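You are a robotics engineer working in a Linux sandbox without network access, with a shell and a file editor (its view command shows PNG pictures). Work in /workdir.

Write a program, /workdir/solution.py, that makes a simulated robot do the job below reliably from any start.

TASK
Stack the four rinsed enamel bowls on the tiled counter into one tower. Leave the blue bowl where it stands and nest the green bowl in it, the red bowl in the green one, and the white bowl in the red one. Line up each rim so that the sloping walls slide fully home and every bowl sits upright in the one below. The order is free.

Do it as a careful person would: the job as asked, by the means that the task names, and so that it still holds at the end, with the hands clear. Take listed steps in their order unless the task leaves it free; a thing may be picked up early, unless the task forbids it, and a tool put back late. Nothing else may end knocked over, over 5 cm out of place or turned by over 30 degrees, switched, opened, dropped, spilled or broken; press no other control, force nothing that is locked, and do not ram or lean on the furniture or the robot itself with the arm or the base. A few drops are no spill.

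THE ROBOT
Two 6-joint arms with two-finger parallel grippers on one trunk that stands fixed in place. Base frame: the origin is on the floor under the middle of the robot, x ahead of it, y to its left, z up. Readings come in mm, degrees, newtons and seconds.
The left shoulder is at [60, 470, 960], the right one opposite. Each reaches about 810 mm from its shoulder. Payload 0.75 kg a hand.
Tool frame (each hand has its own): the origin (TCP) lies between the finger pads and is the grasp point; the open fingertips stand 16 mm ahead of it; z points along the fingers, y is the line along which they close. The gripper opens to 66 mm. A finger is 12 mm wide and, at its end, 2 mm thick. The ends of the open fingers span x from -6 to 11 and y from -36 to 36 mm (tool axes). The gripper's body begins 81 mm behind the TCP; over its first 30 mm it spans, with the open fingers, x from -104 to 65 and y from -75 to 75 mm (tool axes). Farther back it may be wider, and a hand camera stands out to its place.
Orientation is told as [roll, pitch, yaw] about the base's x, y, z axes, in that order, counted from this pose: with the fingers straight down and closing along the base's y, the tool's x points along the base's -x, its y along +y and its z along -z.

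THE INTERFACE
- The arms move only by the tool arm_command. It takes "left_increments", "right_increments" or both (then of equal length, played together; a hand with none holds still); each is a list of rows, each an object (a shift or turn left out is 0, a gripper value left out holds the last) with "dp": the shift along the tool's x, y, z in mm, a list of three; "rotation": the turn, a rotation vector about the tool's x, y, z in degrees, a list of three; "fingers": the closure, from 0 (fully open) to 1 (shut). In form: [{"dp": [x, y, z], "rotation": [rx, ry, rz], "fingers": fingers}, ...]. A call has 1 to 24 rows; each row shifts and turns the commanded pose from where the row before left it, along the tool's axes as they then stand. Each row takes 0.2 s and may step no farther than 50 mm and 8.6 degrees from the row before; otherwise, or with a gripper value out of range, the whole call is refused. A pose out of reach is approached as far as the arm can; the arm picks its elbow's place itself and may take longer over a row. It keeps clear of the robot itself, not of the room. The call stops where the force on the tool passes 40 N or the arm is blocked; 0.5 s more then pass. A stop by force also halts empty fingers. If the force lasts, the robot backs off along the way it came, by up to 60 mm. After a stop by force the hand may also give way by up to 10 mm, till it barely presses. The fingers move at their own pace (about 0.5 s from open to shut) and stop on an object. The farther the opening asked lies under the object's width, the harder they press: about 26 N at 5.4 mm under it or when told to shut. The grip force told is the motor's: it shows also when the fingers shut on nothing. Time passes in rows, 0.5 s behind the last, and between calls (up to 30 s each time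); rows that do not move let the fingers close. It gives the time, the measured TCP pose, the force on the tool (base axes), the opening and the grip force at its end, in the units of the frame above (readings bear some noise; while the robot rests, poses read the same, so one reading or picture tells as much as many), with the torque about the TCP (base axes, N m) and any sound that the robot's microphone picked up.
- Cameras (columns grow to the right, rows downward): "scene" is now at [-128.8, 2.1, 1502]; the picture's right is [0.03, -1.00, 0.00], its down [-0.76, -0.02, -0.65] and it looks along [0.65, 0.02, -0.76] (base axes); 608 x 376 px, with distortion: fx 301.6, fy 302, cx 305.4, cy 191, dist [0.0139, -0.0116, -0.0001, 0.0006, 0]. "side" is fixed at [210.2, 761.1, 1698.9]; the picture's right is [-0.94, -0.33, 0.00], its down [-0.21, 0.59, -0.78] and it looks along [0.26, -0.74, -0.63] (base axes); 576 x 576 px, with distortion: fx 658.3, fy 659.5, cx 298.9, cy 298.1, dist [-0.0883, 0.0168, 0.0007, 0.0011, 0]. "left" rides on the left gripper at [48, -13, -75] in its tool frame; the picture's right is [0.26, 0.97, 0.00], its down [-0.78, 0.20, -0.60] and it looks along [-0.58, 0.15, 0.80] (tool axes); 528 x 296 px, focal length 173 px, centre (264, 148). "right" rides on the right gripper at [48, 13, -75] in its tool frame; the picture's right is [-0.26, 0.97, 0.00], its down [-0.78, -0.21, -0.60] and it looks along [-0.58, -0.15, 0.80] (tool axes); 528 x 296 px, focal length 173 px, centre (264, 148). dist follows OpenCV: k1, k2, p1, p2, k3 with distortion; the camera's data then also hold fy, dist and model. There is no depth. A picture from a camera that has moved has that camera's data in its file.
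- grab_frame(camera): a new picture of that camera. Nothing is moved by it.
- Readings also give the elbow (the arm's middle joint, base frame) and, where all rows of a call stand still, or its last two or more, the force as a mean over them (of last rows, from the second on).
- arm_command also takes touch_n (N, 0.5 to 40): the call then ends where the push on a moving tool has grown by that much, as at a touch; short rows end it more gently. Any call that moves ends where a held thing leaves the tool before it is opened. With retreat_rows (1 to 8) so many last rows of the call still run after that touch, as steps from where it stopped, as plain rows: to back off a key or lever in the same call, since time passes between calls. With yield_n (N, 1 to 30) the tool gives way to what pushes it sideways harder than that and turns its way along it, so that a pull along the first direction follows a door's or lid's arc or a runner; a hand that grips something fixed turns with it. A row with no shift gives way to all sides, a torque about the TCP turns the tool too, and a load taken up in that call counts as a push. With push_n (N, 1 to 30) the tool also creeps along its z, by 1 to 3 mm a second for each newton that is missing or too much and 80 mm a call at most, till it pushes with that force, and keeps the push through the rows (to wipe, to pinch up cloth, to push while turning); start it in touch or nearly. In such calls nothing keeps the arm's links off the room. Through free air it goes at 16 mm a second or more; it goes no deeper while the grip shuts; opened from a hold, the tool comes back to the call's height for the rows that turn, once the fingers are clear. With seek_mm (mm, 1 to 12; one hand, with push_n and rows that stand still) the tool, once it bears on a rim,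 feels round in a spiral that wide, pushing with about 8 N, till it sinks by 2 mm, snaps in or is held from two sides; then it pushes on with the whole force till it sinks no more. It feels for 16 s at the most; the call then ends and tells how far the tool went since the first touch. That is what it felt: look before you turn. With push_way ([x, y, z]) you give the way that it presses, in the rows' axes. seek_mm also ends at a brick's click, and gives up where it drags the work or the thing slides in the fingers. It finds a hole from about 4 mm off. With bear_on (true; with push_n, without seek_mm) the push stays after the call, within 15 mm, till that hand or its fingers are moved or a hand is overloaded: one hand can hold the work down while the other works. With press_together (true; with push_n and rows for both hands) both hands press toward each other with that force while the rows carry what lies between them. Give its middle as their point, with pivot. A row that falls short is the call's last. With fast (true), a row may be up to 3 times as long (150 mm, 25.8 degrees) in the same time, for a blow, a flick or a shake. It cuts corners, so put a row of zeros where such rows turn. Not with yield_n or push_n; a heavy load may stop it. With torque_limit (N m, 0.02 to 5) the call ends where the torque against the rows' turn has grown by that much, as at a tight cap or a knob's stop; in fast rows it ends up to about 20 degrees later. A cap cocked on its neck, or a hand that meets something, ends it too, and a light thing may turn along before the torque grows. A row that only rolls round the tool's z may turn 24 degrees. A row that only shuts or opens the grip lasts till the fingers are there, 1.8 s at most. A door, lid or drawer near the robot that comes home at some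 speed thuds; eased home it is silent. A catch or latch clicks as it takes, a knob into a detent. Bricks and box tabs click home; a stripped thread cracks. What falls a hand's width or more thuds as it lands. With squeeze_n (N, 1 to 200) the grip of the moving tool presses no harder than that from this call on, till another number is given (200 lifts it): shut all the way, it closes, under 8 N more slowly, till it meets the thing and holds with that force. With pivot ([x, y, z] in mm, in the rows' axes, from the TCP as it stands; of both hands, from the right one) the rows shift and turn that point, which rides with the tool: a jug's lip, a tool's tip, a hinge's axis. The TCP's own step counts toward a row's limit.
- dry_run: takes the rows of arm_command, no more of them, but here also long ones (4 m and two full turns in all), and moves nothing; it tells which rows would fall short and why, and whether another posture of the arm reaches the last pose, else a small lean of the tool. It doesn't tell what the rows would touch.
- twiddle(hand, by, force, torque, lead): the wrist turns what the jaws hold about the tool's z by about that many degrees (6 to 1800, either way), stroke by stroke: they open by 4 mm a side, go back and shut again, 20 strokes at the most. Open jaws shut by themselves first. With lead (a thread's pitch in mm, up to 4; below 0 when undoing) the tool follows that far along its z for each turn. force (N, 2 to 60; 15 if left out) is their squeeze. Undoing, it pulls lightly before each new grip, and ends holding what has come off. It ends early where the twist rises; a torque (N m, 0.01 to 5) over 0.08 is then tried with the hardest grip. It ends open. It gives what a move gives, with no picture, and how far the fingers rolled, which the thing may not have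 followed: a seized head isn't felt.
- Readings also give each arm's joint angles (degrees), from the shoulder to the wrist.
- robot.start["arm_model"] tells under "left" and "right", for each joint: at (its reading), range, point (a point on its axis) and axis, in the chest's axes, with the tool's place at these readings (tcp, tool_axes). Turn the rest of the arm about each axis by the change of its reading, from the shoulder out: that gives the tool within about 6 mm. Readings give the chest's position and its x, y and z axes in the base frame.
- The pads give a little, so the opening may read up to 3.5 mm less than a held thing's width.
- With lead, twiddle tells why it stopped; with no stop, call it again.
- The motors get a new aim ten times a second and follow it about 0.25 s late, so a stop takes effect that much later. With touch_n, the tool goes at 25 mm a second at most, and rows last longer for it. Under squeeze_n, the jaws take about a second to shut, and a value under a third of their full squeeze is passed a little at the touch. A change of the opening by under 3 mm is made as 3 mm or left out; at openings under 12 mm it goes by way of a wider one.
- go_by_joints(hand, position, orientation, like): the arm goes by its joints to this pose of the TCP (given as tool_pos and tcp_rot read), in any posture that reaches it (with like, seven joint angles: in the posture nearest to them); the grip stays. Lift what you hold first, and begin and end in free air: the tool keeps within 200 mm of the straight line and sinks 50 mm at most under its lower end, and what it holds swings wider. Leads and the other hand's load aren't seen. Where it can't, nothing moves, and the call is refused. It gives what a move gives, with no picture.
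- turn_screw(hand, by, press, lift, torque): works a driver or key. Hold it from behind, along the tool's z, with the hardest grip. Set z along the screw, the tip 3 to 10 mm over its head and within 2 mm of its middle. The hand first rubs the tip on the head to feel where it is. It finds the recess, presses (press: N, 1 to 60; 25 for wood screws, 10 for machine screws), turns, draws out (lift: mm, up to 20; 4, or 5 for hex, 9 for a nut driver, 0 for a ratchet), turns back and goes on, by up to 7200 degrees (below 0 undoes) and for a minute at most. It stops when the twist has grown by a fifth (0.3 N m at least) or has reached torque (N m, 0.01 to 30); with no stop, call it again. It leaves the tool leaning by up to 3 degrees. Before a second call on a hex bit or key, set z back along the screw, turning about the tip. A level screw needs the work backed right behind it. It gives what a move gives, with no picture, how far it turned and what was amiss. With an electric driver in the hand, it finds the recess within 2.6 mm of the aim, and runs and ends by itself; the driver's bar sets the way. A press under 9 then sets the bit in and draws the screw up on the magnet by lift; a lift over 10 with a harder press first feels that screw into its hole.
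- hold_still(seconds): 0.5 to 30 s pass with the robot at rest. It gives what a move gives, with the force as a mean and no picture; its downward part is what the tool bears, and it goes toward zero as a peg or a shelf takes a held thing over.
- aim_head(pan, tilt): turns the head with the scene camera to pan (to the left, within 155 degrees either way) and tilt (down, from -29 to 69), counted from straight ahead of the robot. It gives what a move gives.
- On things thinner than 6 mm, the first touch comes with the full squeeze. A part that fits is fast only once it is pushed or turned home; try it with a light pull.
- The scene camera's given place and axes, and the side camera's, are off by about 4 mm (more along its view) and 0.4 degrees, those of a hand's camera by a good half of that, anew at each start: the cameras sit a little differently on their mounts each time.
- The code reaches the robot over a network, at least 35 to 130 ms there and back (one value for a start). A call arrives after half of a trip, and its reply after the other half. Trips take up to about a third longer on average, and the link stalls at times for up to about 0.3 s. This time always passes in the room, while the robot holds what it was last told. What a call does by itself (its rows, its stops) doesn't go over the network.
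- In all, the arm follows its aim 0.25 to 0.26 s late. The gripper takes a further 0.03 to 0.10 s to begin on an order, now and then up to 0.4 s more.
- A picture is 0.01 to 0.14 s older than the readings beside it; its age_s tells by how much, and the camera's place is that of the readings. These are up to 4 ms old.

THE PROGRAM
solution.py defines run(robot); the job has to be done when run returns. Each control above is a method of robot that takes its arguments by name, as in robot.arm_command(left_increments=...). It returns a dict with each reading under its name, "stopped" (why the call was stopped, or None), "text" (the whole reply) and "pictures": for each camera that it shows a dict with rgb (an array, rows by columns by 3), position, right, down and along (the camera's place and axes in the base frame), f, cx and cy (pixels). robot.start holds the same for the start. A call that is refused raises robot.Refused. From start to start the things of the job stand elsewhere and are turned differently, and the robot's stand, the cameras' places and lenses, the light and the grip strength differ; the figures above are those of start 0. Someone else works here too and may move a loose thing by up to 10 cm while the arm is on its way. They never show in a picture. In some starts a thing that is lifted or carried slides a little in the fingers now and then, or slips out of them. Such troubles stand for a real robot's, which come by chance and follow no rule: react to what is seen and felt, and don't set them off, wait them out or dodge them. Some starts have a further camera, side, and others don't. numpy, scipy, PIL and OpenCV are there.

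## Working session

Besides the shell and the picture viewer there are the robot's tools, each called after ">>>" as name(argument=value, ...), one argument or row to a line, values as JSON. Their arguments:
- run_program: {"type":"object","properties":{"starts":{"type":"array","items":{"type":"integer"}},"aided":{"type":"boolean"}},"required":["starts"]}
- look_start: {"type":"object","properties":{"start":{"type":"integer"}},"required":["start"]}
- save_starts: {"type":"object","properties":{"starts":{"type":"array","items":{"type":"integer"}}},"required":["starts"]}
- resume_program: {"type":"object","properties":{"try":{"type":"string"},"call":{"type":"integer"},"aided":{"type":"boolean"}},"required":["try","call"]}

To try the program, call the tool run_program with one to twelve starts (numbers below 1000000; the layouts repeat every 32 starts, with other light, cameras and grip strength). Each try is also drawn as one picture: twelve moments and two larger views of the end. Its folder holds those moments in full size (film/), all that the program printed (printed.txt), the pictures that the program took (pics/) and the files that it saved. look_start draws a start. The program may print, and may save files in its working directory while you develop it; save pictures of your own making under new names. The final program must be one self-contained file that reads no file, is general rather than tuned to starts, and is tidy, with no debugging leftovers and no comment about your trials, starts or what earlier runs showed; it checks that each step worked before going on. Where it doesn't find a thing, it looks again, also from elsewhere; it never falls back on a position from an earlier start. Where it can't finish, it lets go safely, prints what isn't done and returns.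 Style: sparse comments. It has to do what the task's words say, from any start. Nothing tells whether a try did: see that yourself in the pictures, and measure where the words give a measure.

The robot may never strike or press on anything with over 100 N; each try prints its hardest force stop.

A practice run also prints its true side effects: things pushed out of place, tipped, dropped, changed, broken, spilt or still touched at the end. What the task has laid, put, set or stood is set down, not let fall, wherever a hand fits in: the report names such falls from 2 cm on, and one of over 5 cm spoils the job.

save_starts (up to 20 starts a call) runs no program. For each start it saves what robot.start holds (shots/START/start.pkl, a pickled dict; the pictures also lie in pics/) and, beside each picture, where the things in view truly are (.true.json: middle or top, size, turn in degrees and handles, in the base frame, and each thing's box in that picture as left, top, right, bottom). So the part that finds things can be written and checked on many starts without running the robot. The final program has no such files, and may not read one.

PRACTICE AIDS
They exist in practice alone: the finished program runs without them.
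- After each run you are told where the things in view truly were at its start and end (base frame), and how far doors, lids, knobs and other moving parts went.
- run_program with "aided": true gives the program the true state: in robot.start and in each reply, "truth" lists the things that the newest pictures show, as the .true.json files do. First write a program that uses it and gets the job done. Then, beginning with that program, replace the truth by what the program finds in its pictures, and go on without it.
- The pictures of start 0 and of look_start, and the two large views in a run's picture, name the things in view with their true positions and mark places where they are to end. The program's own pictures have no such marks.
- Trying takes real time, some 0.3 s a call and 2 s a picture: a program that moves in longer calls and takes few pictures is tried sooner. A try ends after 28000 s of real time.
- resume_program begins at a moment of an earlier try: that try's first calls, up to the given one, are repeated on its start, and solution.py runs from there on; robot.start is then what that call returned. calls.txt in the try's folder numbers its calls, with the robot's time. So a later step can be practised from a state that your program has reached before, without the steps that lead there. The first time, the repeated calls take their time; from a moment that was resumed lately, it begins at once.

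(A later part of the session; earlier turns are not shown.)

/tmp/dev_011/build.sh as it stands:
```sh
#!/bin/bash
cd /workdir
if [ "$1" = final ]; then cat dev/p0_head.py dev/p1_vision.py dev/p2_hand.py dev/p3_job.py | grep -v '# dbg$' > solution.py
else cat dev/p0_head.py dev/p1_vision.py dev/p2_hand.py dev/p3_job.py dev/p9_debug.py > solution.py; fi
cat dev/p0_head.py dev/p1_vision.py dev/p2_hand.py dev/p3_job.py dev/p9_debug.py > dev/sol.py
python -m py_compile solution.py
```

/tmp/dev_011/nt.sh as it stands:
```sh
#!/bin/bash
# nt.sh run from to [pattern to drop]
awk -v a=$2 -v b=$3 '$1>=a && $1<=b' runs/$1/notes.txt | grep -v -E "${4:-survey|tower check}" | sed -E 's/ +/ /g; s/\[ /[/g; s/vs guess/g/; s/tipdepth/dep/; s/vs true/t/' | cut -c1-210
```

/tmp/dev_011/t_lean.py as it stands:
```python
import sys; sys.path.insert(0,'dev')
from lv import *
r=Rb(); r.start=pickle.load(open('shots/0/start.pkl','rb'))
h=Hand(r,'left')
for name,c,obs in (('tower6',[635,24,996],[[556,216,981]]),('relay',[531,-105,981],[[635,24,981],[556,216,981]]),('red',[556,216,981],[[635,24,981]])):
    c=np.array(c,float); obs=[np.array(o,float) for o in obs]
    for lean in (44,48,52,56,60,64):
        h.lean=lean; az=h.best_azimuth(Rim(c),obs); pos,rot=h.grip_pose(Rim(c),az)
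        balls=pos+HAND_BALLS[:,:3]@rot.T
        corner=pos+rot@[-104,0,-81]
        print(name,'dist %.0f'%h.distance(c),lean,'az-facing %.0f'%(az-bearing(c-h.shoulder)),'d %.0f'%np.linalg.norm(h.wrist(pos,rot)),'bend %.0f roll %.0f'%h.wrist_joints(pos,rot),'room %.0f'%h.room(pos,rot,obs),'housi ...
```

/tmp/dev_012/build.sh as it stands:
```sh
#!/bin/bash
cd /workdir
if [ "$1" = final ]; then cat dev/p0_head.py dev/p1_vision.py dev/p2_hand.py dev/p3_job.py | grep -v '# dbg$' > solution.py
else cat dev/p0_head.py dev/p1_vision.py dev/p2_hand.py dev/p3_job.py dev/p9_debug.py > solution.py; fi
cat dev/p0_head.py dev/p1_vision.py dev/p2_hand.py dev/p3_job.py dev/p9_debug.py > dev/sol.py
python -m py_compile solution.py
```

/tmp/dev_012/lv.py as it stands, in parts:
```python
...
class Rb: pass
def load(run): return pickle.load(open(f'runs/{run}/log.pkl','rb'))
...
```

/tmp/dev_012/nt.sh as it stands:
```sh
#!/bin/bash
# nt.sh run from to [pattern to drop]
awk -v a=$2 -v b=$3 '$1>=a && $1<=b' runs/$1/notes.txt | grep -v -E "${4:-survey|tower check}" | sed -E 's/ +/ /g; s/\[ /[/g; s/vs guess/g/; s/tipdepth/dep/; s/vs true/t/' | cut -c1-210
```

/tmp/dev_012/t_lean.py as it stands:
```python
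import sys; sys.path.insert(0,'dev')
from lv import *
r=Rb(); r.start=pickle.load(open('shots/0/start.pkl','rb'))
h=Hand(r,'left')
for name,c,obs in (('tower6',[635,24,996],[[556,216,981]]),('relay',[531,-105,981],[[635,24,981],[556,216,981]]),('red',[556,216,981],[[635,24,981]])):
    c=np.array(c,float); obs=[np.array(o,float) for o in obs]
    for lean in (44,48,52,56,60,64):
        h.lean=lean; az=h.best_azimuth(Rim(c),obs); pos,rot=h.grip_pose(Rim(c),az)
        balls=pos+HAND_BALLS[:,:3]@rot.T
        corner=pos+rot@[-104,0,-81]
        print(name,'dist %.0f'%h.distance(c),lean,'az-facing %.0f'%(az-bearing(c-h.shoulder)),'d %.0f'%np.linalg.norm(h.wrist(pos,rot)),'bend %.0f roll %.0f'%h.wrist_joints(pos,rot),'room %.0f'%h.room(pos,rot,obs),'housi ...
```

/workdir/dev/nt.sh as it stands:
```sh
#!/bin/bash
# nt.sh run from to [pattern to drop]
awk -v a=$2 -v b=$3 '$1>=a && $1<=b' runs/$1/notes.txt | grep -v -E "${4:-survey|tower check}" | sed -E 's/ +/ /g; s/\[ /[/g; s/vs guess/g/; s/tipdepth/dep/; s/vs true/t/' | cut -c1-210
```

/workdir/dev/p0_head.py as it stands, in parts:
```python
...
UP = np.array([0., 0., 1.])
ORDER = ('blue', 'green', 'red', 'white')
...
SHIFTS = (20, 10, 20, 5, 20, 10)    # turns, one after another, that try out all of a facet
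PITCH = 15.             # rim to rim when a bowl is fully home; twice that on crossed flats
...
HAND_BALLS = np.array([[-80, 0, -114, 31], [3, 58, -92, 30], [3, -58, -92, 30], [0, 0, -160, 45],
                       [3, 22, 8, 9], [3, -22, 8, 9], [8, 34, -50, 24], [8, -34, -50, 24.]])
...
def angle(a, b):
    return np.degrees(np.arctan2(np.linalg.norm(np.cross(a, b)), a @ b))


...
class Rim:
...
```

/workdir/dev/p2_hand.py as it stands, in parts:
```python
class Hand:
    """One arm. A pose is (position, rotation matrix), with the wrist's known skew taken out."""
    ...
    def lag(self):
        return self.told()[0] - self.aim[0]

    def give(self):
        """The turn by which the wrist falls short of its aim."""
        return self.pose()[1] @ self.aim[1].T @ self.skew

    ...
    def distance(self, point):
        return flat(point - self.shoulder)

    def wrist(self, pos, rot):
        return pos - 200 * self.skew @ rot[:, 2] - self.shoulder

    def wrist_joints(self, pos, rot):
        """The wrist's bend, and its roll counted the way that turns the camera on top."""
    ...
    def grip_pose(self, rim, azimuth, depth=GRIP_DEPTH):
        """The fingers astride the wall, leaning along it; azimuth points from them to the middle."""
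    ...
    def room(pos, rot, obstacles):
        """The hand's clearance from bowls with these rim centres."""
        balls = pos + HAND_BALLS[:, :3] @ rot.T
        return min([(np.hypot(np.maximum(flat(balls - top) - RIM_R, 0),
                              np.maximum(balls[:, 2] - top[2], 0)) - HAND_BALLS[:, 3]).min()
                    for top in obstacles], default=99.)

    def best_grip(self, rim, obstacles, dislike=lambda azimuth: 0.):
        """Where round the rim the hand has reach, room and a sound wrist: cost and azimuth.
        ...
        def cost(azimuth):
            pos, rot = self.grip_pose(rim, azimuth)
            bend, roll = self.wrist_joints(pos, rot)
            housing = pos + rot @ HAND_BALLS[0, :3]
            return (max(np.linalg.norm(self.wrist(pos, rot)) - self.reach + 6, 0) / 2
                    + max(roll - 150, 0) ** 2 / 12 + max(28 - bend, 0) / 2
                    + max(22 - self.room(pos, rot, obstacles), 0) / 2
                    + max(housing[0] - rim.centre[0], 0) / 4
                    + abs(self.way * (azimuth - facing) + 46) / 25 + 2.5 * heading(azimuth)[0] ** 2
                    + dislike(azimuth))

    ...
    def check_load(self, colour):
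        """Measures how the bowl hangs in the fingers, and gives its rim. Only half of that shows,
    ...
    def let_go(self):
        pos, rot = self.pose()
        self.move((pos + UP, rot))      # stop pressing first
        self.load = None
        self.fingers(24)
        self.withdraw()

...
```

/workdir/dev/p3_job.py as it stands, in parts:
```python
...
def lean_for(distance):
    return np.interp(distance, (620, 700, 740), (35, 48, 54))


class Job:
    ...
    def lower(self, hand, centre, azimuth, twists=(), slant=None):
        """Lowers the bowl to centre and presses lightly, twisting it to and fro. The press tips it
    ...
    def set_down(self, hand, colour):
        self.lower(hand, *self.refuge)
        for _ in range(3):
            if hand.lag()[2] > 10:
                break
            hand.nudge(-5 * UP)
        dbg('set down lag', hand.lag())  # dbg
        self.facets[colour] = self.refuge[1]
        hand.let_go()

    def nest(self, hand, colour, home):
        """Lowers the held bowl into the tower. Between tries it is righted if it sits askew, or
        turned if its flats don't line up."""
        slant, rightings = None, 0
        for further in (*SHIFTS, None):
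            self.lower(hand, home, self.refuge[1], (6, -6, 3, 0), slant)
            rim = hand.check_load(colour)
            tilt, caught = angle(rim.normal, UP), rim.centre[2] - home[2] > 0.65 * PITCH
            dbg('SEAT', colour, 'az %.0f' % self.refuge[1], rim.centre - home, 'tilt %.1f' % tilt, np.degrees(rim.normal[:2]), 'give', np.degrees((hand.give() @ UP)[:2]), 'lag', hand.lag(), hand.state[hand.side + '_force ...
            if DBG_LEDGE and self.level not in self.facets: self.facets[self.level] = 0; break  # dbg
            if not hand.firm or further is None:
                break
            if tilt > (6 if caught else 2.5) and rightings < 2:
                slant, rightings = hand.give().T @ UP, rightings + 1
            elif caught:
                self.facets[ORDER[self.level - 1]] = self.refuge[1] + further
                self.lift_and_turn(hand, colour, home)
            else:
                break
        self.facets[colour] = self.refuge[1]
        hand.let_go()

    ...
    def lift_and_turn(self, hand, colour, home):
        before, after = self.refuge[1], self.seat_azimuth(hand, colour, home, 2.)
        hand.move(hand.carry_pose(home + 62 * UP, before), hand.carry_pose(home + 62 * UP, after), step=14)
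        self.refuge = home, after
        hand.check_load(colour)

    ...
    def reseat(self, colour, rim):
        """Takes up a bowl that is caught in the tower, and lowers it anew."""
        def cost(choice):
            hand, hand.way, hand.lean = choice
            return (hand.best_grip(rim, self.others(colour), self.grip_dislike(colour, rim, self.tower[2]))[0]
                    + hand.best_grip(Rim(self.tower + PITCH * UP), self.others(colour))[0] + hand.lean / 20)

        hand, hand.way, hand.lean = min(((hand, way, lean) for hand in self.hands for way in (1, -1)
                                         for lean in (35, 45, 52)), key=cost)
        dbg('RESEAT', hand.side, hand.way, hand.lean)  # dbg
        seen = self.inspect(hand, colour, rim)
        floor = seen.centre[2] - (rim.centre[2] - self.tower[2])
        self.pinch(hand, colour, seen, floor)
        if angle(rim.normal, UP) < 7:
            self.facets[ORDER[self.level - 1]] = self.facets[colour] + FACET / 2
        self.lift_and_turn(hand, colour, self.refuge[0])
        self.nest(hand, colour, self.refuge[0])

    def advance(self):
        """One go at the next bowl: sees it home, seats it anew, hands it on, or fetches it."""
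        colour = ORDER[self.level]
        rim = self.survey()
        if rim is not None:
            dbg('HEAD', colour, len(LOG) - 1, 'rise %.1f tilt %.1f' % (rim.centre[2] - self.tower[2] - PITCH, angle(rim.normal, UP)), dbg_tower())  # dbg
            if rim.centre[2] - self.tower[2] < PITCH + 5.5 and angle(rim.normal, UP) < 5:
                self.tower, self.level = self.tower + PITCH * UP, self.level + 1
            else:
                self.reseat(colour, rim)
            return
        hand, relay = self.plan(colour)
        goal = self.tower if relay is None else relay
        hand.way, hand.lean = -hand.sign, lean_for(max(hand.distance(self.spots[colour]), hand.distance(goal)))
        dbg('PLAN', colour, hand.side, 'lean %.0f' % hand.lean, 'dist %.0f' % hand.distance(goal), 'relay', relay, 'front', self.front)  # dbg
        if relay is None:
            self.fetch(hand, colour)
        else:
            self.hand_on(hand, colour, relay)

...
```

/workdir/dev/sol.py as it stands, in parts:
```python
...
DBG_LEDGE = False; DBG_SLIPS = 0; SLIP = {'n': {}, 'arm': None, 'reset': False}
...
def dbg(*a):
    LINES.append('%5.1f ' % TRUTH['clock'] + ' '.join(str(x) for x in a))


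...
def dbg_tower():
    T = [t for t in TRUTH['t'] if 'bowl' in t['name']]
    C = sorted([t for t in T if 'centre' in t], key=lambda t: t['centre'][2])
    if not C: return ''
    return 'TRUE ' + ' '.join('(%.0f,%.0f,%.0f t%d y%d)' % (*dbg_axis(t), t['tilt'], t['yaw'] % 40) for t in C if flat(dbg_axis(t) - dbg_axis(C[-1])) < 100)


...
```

```bash
cd /workdir && ls shots | tr '\n' ' '; cat dev/t_lean.py; dev/nt.sh 016_start6 70 210 'survey|tower check' | cut -c1-170
```

```text
0 1 10 11 12 13 14 15 16 17 18 19 2 20 21 22 23 3 4 5 6 7 8 9 import sys,json,glob; sys.path.insert(0,'dev')
from lv import *
r=Rb(); r.start=pickle.load(open('shots/0/start.pkl','rb'))
def bowls(s):
    T=json.load(open(glob.glob(f'shots/{s}/pics/*scene*.true.json')[0])); T=T if isinstance(T,list) else T.get('things',T)
    P=sorted([np.r_[t['centre'][:2],RIM_Z] for t in T if 'bowl' in t['name'] and 'centre' in t],key=lambda p:-p[1])
    if len(P)<4:
        v=View(pickle.load(open(f'shots/{s}/start.pkl','rb'))['pictures']['scene']); P.insert(1,v.find('blue',np.array([540,-90,RIM_Z]),(240,570),15)[0]-[5,0,0])
    return dict(zip(('red','blue','green','white'),P))
def rep(h,c,obs):
    az=h.best_azimuth(Rim(c),obs); pos,rot=h.grip_pose(Rim(c),az)
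    return 'az%4.0f d%3.0f b%2.0f r%3.0f rm%2.0f'%(az,np.linalg.norm(h.wrist(pos,rot)),*h.wrist_joints(pos,rot),min(h.room(pos,rot,obs),99))
for s in map(int,sys.argv[1:]):
    B=bowls(s); job=Job(r); job.tower=B.pop('blue'); job.spots=B; job.front={0:435,1:435,2:435,5:435,6:485,13:435,14:335,17:435,22:485,3:385,21:335}[s]
    for colour in ORDER[1:]:
        for _ in range(2):
            h,relay=job.plan(colour); goal=job.tower+15*UP if relay is None else relay
            h.lean=lean_for(max(h.distance(job.spots[colour]),h.distance(goal)))
            print(s,colour[0],h.side[0],'%.0f'%h.lean,'|',rep(h,job.spots[colour],job.others(colour)+[job.tower]),'|',rep(h,goal,job.others(colour)+[job.tower]*(relay is not None)),'' if relay is None else relay[:2])
            if relay is None: break
            job.spots[colour]=relay
        del job.spots[colour]; job.tower=job.tower+15*UP
 73.6 PLAN green left lean 52 dist 727 relay None front 484.0
 77.7 look 16 blue g [-7.1 -5.5 -5.1] n [-0.2 0.2] sup 77 dep -61.5 gap 66.0 | t [-2.2 -3.4 -5.1] tilt 0 yaw 28.0
 80.9 look 17 green g [-6.7 -6.1 -2.5] n [-0.7 0.3] sup 78 dep -42.6 gap 40.0 | t [-1.2 -2.4 -2.5] tilt 0 yaw 9.0
 82.6 look 18 green g [-0.6 -0.2 -0.4] n [-0. 0.1] sup 58 dep -0.2 gap 40.0 | t [-2.5 -2.4 -2.9] tilt 0 yaw 9.0
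 83.7 grip green az -114 miss [3.3 1.8 0.1] d 550 J [-28.2 29. -129.8]
 85.0 pinch gap 4.0
 86.0 look 19 green g [-0. 2.3 -2.5] n [-1.7 -1.9] sup 61 dep 12.2 gap 3.2 | t [-2.7 -6.1 -2.1] tilt 4 yaw 6.0
 87.4 look 21 green g [0.1 0.6 -0.5] n [-2.8 1.8] sup 56 dep 12.0 gap 3.2 | t [-2.5 -3.8 -2.1] tilt 3 yaw 6.0
 89.5 look 22 green g [-2.5 1. -0.1] n [-10.6 6.5] sup 67 dep 13.2 gap 3.2 | t [-8.5 0.4 -5.3] tilt 13 yaw 0.0
 91.9 stage 45 lag [-1.3 -1.8 -7.7] off [-1.2 -1.9 35.8] [-21.5, 20.4, -6.9] d 570 J [-43.4 49.1 -100.5]
 93.0 stage 18 lag [0.4 -1.1 -0.3] off [1.6 0.8 17.4] [-2.5, 3.6, 1.0] d 570 J [-45. 49.4 -100.2]
 96.4 stage 2 lag [3. 0.4 14.1] off [3.6 1.7 4.7] [12.6, -14.7, 14.6] d 570 J [-45.7 50. -99. ]
 96.4 look 24 green g [-1.4 0.7 4.6] n [-5. 4.] sup 62 dep 13.5 gap 3.6 | t [-5.8 -0.3 -6. ] tilt 6 yaw 2.0
 96.4 SEAT green az -80 [2.2 2.4 9.3] tilt 6.4 [-5. 4.] give [-2. 1.] lag [3. 0.4 14.1] [12.6, -14.7, 14.6] TRUE (638,31,981 t0 y36) (641,29,1006 t6 y2)
 98.3 stage 45 lag [1.4 0.4 -30.3] off [1.7 0.1 11.5] [10.3, -9.9, -2.3] d 570 J [-46. 49.3 -99.9]
 99.5 stage 18 lag [2.3 1.1 -8. ] off [1. 0.9 8.9] [-0.1, 2.3, -0.2] d 570 J [-45.7 49.6 -99.9]
102.8 stage 2 lag [3.5 2.8 16.9] off [1.6 2. 7.1] [-10.6, 9.2, 7.6] d 571 J [-45.9 50.3 -99.5]
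102.8 look 25 green g [1.6 -0.2 -2.2] n [-5.2 0.8] sup 61 dep 13.9 gap 3.2 | t [-5.9 -1.9 -5.5] tilt 5 yaw 4.0
102.8 SEAT green az -80 [3.2 1.8 4.8] tilt 5.3 [-5.2 0.8] give [-2.2 0.7] lag [3.5 2.8 16.9] [-10.6, 9.2, 7.6] TRUE (641,28,982 t2 y2) (642,30,1001 t5 y4)
105.0 stage 45 lag [2.3 0.7 -32.6] off [2.5 0.4 8.7] [10.3, -9.8, -3.6] d 570 J [-43.9 48.9 -100.7]
106.1 stage 18 lag [4.9 2.7 -8.9] off [2.7 2.3 7.6] [0.9, 0.6, 0.9] d 570 J [-42.9 49.2 -101.1]
109.5 stage 2 lag [5.7 3.8 16.6] off [1.1 1.2 6.1] [13.0, -11.9, 16.1] d 571 J [-43.2 50.2 -101. ]
109.5 look 26 green g [0.3 -0.6 -1. ] n [-4. 1.3] sup 64 dep 13.7 gap 3.2 | t [-5.7 -2.1 -5.2] tilt 4 yaw 4.0
109.5 SEAT green az -80 [1.4 0.6 5.1] tilt 4.2 [-4. 1.3] give [-2.3 -0.1] lag [5.7 3.8 16.6] [13.0, -11.9, 16.1] TRUE (639,27,983 t3 y3) (640,29,1001 t4 y4)
118.9 HEAD green 27 rise -2.2 tilt 3.0 TRUE (640,28,997 t1 y1)
120.1 PLAN red left lean 53 dist 731 relay None front 484.0
124.0 look 29 green g [-5.7 -5.1 -4.7] n [-3.9 0.1] sup 67 dep -60.3 gap 24.2 | t [-1.8 -3. -5.7] tilt 1 yaw 1.0
127.7 look 30 red g [-15.7 -5.1 -10.8] n [4.7 -0.4] sup 58 dep -62.3 gap 40.2 | t [-9.7 -1.6 -10.8] tilt 0 yaw 10.0
129.8 look 31 red g [4.5 -0.4 -7.1] n [-3. 1.5] sup 58 dep -3.3 gap 40.2 | t [1. -2.4 -16.2] tilt 0 yaw 10.0
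132.7 grip red az -73 miss [0.8 -1.3 1.2] d 388 J [-78.1 34.1 -59.6]
133.8 pinch gap 8.8
139.0 look 32 red g [-13.5 -1.1 4.5] n [3.8 -2.1] sup 73 dep -41.4 gap 39.8 | t [-7.3 -0.7 -15. ] tilt 0 yaw 38.0
140.7 look 33 red g [-1.6 1.1 1. ] n [-0. 1.1] sup 63 dep 5.7 gap 39.8 | t [-5.2 -1.6 -9.5] tilt 0 yaw 38.0
141.8 grip red az -53 miss [1.5 -0.8 0. ] d 431 J [-61.4 60.1 -62. ]
143.0 pinch gap 5.0
147.7 look 34 red g [2.2 -5.7 3.1] n [-2.1 -0.1] sup 73 dep -48.5 gap 40.0 | t [-2. -3.4 -7.4] tilt 0 yaw 32.0
149.7 look 35 red g [0.5 0.6 -2.4] n [0.8 0.7] sup 55 dep 3.0 gap 40.0 | t [-3.8 -2.9 -10.3] tilt 0 yaw 32.0
150.8 grip red az -82 miss [1.2 0.9 0.1] d 382 J [-75.6 25.4 -71. ]
152.2 pinch gap 8.6
157.0 look 36 red g [-4.9 -0.4 -1.1] n [0.3 -0.8] sup 75 dep -49.7 gap 39.6 | t [-5.6 -2.4 -12.1] tilt 0 yaw 28.0
158.8 look 37 red g [-0.5 1.1 0.9] n [1. 0.1] sup 60 dep 6.0 gap 39.6 | t [-5.8 -2.2 -10.1] tilt 0 yaw 28.0
160.0 grip red az -63 miss [0.6 -0.1 -0.1] d 408 J [-65.6 49.8 -63.4]
161.2 pinch gap 4.8
165.3 look 38 red g [-0.6 -4.8 -1.1] n [-0.4 0.2] sup 77 dep -52.4 gap 39.8 | t [-3.3 -2.1 -10.7] tilt 0 yaw 25.0
167.2 look 39 red g [-0.9 0.7 0.1] n [0.2 -0.1] sup 60 dep 6.6 gap 39.8 | t [-4.6 -1.2 -11. ] tilt 0 yaw 25.0
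168.3 grip red az -57 miss [0.8 0.2 -0.5] d 422 J [-62.3 56.4 -61.8]
169.5 pinch gap 5.4
174.6 look 40 red g [-0.9 -3.2 2.9] n [-1.2 -0.9] sup 74 dep -47.7 gap 40.4 | t [-3.6 -2.6 -7.9] tilt 0 yaw 19.0
176.5 look 41 red g [-0.1 0.9 -3.7] n [-0.8 -0.1] sup 55 dep 3.0 gap 40.4 | t [-4.9 -2.6 -11. ] tilt 0 yaw 19.0
177.7 grip red az -77 miss [1.2 -0.6 -0.4] d 385 J [-72.4 33.5 -68.8]
178.9 pinch gap 9.6
182.1 TROUBLE no firm grip on the red bowl
186.1 PLAN red left lean 53 dist 730 relay None front 484.0
190.2 look 43 green g [-6.2 -5.6 -5.5] n [-2.7 1.2] sup 81 dep -64.1 gap 39.6 | t [-2.6 -2.6 -6.5] tilt 1 yaw 1.0
193.6 look 44 red g [-14.2 -3.2 -12.4] n [4. -1.6] sup 54 dep -60.9 gap 39.6 | t [-9.2 -0.4 -12.4] tilt 0 yaw 16.0
195.5 look 45 red g [-2. 0.9 0.9] n [0.3 0.6] sup 64 dep 6.3 gap 39.6 | t [-6. -1.5 -8.1] tilt 0 yaw 16.0
196.7 grip red az -67 miss [3.1 -1. -0.8] d 400 J [-65.7 45.7 -66.8]
198.0 pinch gap 4.0
199.2 look 46 red g [2.1 -2. -4.2] n [-1.2 -3.5] sup 61 dep 10.0 gap 3.4 | t [-0.7 -5.2 -9.6] tilt 5 yaw 14.0
200.4 look 48 red g [-0.1 -0.5 -0.2] n [-0.1 -1. ] sup 60 dep 9.6 gap 3.4 | t [-0. -4.4 -9.4] tilt 3 yaw 12.0
201.9 look 49 red g [0. 0.5 0.2] n [1.8 -2.4] sup 58 dep 10.3 gap 3.4 | t [1.7 -5.2 -7.8] tilt 5 yaw 12.0
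204.1 look 50 red g [-2.9 0.6 0.1] n [-11.1 6.5] sup 58 dep 11.5 gap 3.2 | t [-6.1 0.2 -4.6] tilt 11 yaw 38.0
206.3 stage 45 lag [-1.1 -1. -5. ] off [-1.1 -1. 39.1] [-9.9, 9.1, -2.3] d 569 J [-41. 46.6 -106.2]
207.4 stage 18 lag [-1.3 -1.4 -6.9] off [-0.5 -0.4 10.3] [-19.6, 18.0, -5.7] d 569 J [-42.1 47.9 -106.7]
```

```bash
cd /workdir && cat > dev/t_far.py <<'E'
import sys,json,glob; sys.path.insert(0,'dev')
from lv import *
r=Rb(); r.start=pickle.load(open('shots/0/start.pkl','rb'))
h=Hand(r,'left')
for name,c,obs in (('6 green',[635,29,996],[[556,216,981]]),('22 green',[657,60,996],[[584,343,981]]),('6 white',[640,29,1026],[])):
  c=np.array(c,float); obs=[np.array(o,float) for o in obs]
  for way in (1,-1):
    for lean in (52,55,58):
        h.way,h.lean=way,lean
        cost,az=h.best_grip(Rim(c),obs)
        out=[]
        for a in (az-20*way,az-10*way,az,az+10*way):
            pos,rot=h.grip_pose(Rim(c),a); low=(pos+HAND_BALLS[:,:3]@rot.T)[:,2]-HAND_BALLS[:,3]
            out.append('az%4.0f d%3.0f b%2.0f r%3.0f rm%3.0f'%(a,np.linalg.norm(h.wrist(pos,rot)),*h.wrist_joints(pos,rot),min(h.room(pos,rot,obs),99)))
        print(name,way,lean,'cost %.1f'%cost,'low %.0f'%(low[[0,1,2,3]].min()-c[2]),' | '.join(out))
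E
python dev/t_far.py
```

```text
6 green 1 52 cost 1.1 low -25 az-103 d559 b32 r141 rm -1 | az -93 d557 b38 r120 rm 20 | az -83 d564 b47 r105 rm 20 | az -73 d577 b59 r 97 rm 22
6 green 1 55 cost 2.1 low -33 az -99 d550 b30 r125 rm  6 | az -89 d553 b39 r107 rm 17 | az -79 d564 b50 r 97 rm 18 | az -69 d581 b63 r 91 rm 23
6 green 1 58 cost 2.9 low -41 az -97 d543 b29 r112 rm 11 | az -87 d549 b40 r 98 rm 15 | az -77 d563 b52 r 90 rm 17 | az -67 d583 b66 r 87 rm 23
6 green -1 52 cost 5.6 low -25 az  53 d590 b43 r193 rm 70 | az  43 d572 b34 r176 rm 43 | az  33 d561 b31 r151 rm 17 | az  23 d557 b35 r127 rm -5
6 green -1 55 cost 6.8 low -33 az  55 d585 b39 r199 rm 72 | az  45 d567 b29 r181 rm 45 | az  35 d555 b26 r153 rm 17 | az  25 d550 b30 r125 rm -8
6 green -1 58 cost 9.3 low -41 az  57 d581 b35 r206 rm 75 | az  47 d561 b25 r188 rm 47 | az  37 d548 b20 r154 rm 20 | az  27 d543 b25 r121 rm -8
22 green 1 52 cost 0.1 low -25 az-100 d558 b32 r141 rm 54 | az -90 d557 b38 r120 rm 60 | az -80 d563 b47 r105 rm 74 | az -70 d577 b59 r 97 rm 93
22 green 1 55 cost 0.1 low -33 az-100 d550 b27 r135 rm 51 | az -90 d550 b35 r113 rm 59 | az -80 d558 b45 r100 rm 74 | az -70 d573 b58 r 93 rm 94
22 green 1 58 cost 0.1 low -41 az-100 d543 b23 r126 rm 48 | az -90 d544 b33 r105 rm 57 | az -80 d553 b44 r 94 rm 73 | az -70 d570 b57 r 89 rm 95
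22 green -1 52 cost 2.4 low -25 az  32 d558 b32 r141 rm 99 | az  22 d557 b38 r120 rm 76 | az  12 d563 b47 r105 rm 54 | az   2 d577 b59 r 97 rm 37
22 green -1 55 cost 2.4 low -33 az  32 d550 b27 r135 rm 99 | az  22 d550 b35 r113 rm 73 | az  12 d558 b45 r100 rm 51 | az   2 d573 b58 r 93 rm 35
22 green -1 58 cost 2.4 low -41 az  32 d543 b23 r126 rm 97 | az  22 d544 b33 r105 rm 71 | az  12 d553 b44 r 94 rm 49 | az   2 d570 b57 r 89 rm 33
6 white 1 52 cost 3.5 low -25 az-115 d582 b39 r170 rm 99 | az-105 d572 b37 r149 rm 99 | az -95 d570 b41 r128 rm 99 | az -85 d575 b50 r113 rm 99
6 white 1 55 cost 0.4 low -33 az-113 d571 b32 r165 rm 99 | az-103 d563 b33 r139 rm 99 | az -93 d563 b39 r119 rm 99 | az -83 d571 b50 r106 rm 99
6 white 1 58 cost 0.1 low -41 az-105 d556 b27 r138 rm 99 | az -95 d556 b35 r116 rm 99 | az -85 d563 b45 r102 rm 99 | az -75 d578 b58 r 96 rm 99
6 white -1 52 cost 5.6 low -25 az  43 d585 b41 r174 rm 99 | az  33 d574 b37 r153 rm 99 | az  23 d570 b40 r132 rm 99 | az  13 d573 b48 r116 rm 99
6 white -1 55 cost 2.6 low -33 az  39 d571 b32 r165 rm 99 | az  29 d563 b33 r139 rm 99 | az  19 d563 b39 r119 rm 99 | az   9 d571 b50 r106 rm 99
6 white -1 58 cost 2.5 low -41 az  31 d556 b27 r138 rm 99 | az  21 d556 b35 r116 rm 99 | az  11 d563 b45 r102 rm 99 | az   1 d578 b58 r 96 rm 99
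```

```bash
cd /workdir && python - <<'E'
def sub(f,a,b):
    s=open(f).read(); assert s.count(a)==1,(f,a,s.count(a)); open(f,'w').write(s.replace(a,b))
f='dev/p2_hand.py'
sub(f,"return (max(np.linalg.norm(self.wrist(pos, rot)) - self.reach + 6, 0) / 2\n","stretch = max(np.linalg.norm(self.wrist(pos, rot)) - self.reach + 22, 0)\n            return (stretch * min(stretch, 30) / 60\n")
f='dev/p3_job.py'
sub(f,"(620, 700, 740), (35, 48, 54)","(620, 700, 750), (35, 48, 56)")
sub(f,"        hand.way, hand.lean = -hand.sign, lean_for(max(hand.distance(self.spots[colour]), hand.distance(goal)))\n",
"        hand.way = -hand.sign\n        hand.lean = lean_for(max(hand.distance(self.spots[colour]), hand.distance(goal) + 5 * self.level))\n")
s=open(f).read()
a=s.index("        slant, rightings = None, 0"); b=s.index("        self.facets[colour] = self.refuge[1]\n        hand.let_go()\n\n    def counter_azimuth")
s=s[:a]+'''        slant, rightings, shifts, limit = None, 0, list(SHIFTS), 0.85 * PITCH
        while True:
            self.lower(hand, home, self.refuge[1], (6, -6, 3, 0), slant)
            rim = hand.check_load(colour)
            tilt, rise = angle(rim.normal, UP), rim.centre[2] - home[2]
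            dbg('SEAT', colour, 'az %.0f' % self.refuge[1], rim.centre - home, 'tilt %.1f' % tilt, np.degrees(rim.normal[:2]), 'give', np.degrees((hand.give() @ UP)[:2]), 'lag', hand.lag(), hand.state[hand.side + '_force'], dbg_tower())  # dbg
            if DBG_LEDGE and self.level not in self.facets: self.facets[self.level] = 0; break  # dbg
            if hand.firm and tilt > (7 if rise > limit else 3) and rightings < 2:
                slant, rightings = hand.give().T @ UP, rightings + 1
            elif hand.firm and rise > limit and shifts:
                limit = max(limit, rise - 7)    # the arm's flex adds to every height read
                self.facets[ORDER[self.level - 1]] = self.refuge[1] + shifts.pop(0)
                self.lift_and_turn(hand, colour, home)
            else:
                break
'''+s[b:]
open(f,'w').write(s)
sub(f,"        if angle(rim.normal, UP) < 7:\n","        if angle(rim.normal, UP) < 8 and rim.centre[2] - self.tower[2] > 1.5 * PITCH:\n")
E
dev/build.sh; python dev/t_far.py | cut -c1-150 | grep " 1 5"
```

```text
6 green 1 52 cost 2.8 low -25 az-113 d567 b32 r167 rm-10 | az-103 d559 b32 r141 rm -1 | az -93 d557 b38 r120 rm 20 | az -83 d564 b47 r105 rm 20
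6 green 1 55 cost 2.7 low -33 az-113 d558 b26 r165 rm-18 | az-103 d551 b27 r135 rm -4 | az -93 d551 b35 r113 rm 18 | az -83 d559 b45 r100 rm 18
6 green 1 58 cost 3.7 low -41 az-107 d545 b21 r139 rm-16 | az -97 d543 b29 r112 rm 11 | az -87 d549 b40 r 98 rm 15 | az -77 d563 b52 r 90 rm 17
22 green 1 52 cost 1.7 low -25 az-112 d569 b33 r172 rm 56 | az-102 d559 b31 r146 rm 53 | az -92 d557 b36 r123 rm 58 | az -82 d562 b45 r108 rm 71
22 green 1 55 cost 0.5 low -33 az-110 d558 b26 r165 rm 50 | az-100 d550 b27 r135 rm 51 | az -90 d550 b35 r113 rm 59 | az -80 d558 b45 r100 rm 74
22 green 1 58 cost 0.2 low -41 az-104 d545 b21 r139 rm 46 | az -94 d543 b29 r112 rm 52 | az -84 d549 b39 r 98 rm 66 | az -74 d562 b52 r 90 rm 86
6 white 1 52 cost 8.5 low -25 az-115 d582 b39 r170 rm 99 | az-105 d572 b37 r149 rm 99 | az -95 d570 b41 r128 rm 99 | az -85 d575 b50 r113 rm 99
6 white 1 55 cost 4.1 low -33 az-117 d576 b34 r174 rm 99 | az-107 d565 b32 r149 rm 99 | az -97 d562 b36 r126 rm 99 | az -87 d567 b45 r110 rm 99
6 white 1 58 cost 1.5 low -41 az-117 d567 b28 r174 rm 99 | az-107 d557 b27 r144 rm 99 | az -97 d555 b33 r119 rm 99 | az -87 d561 b43 r104 rm 99
```

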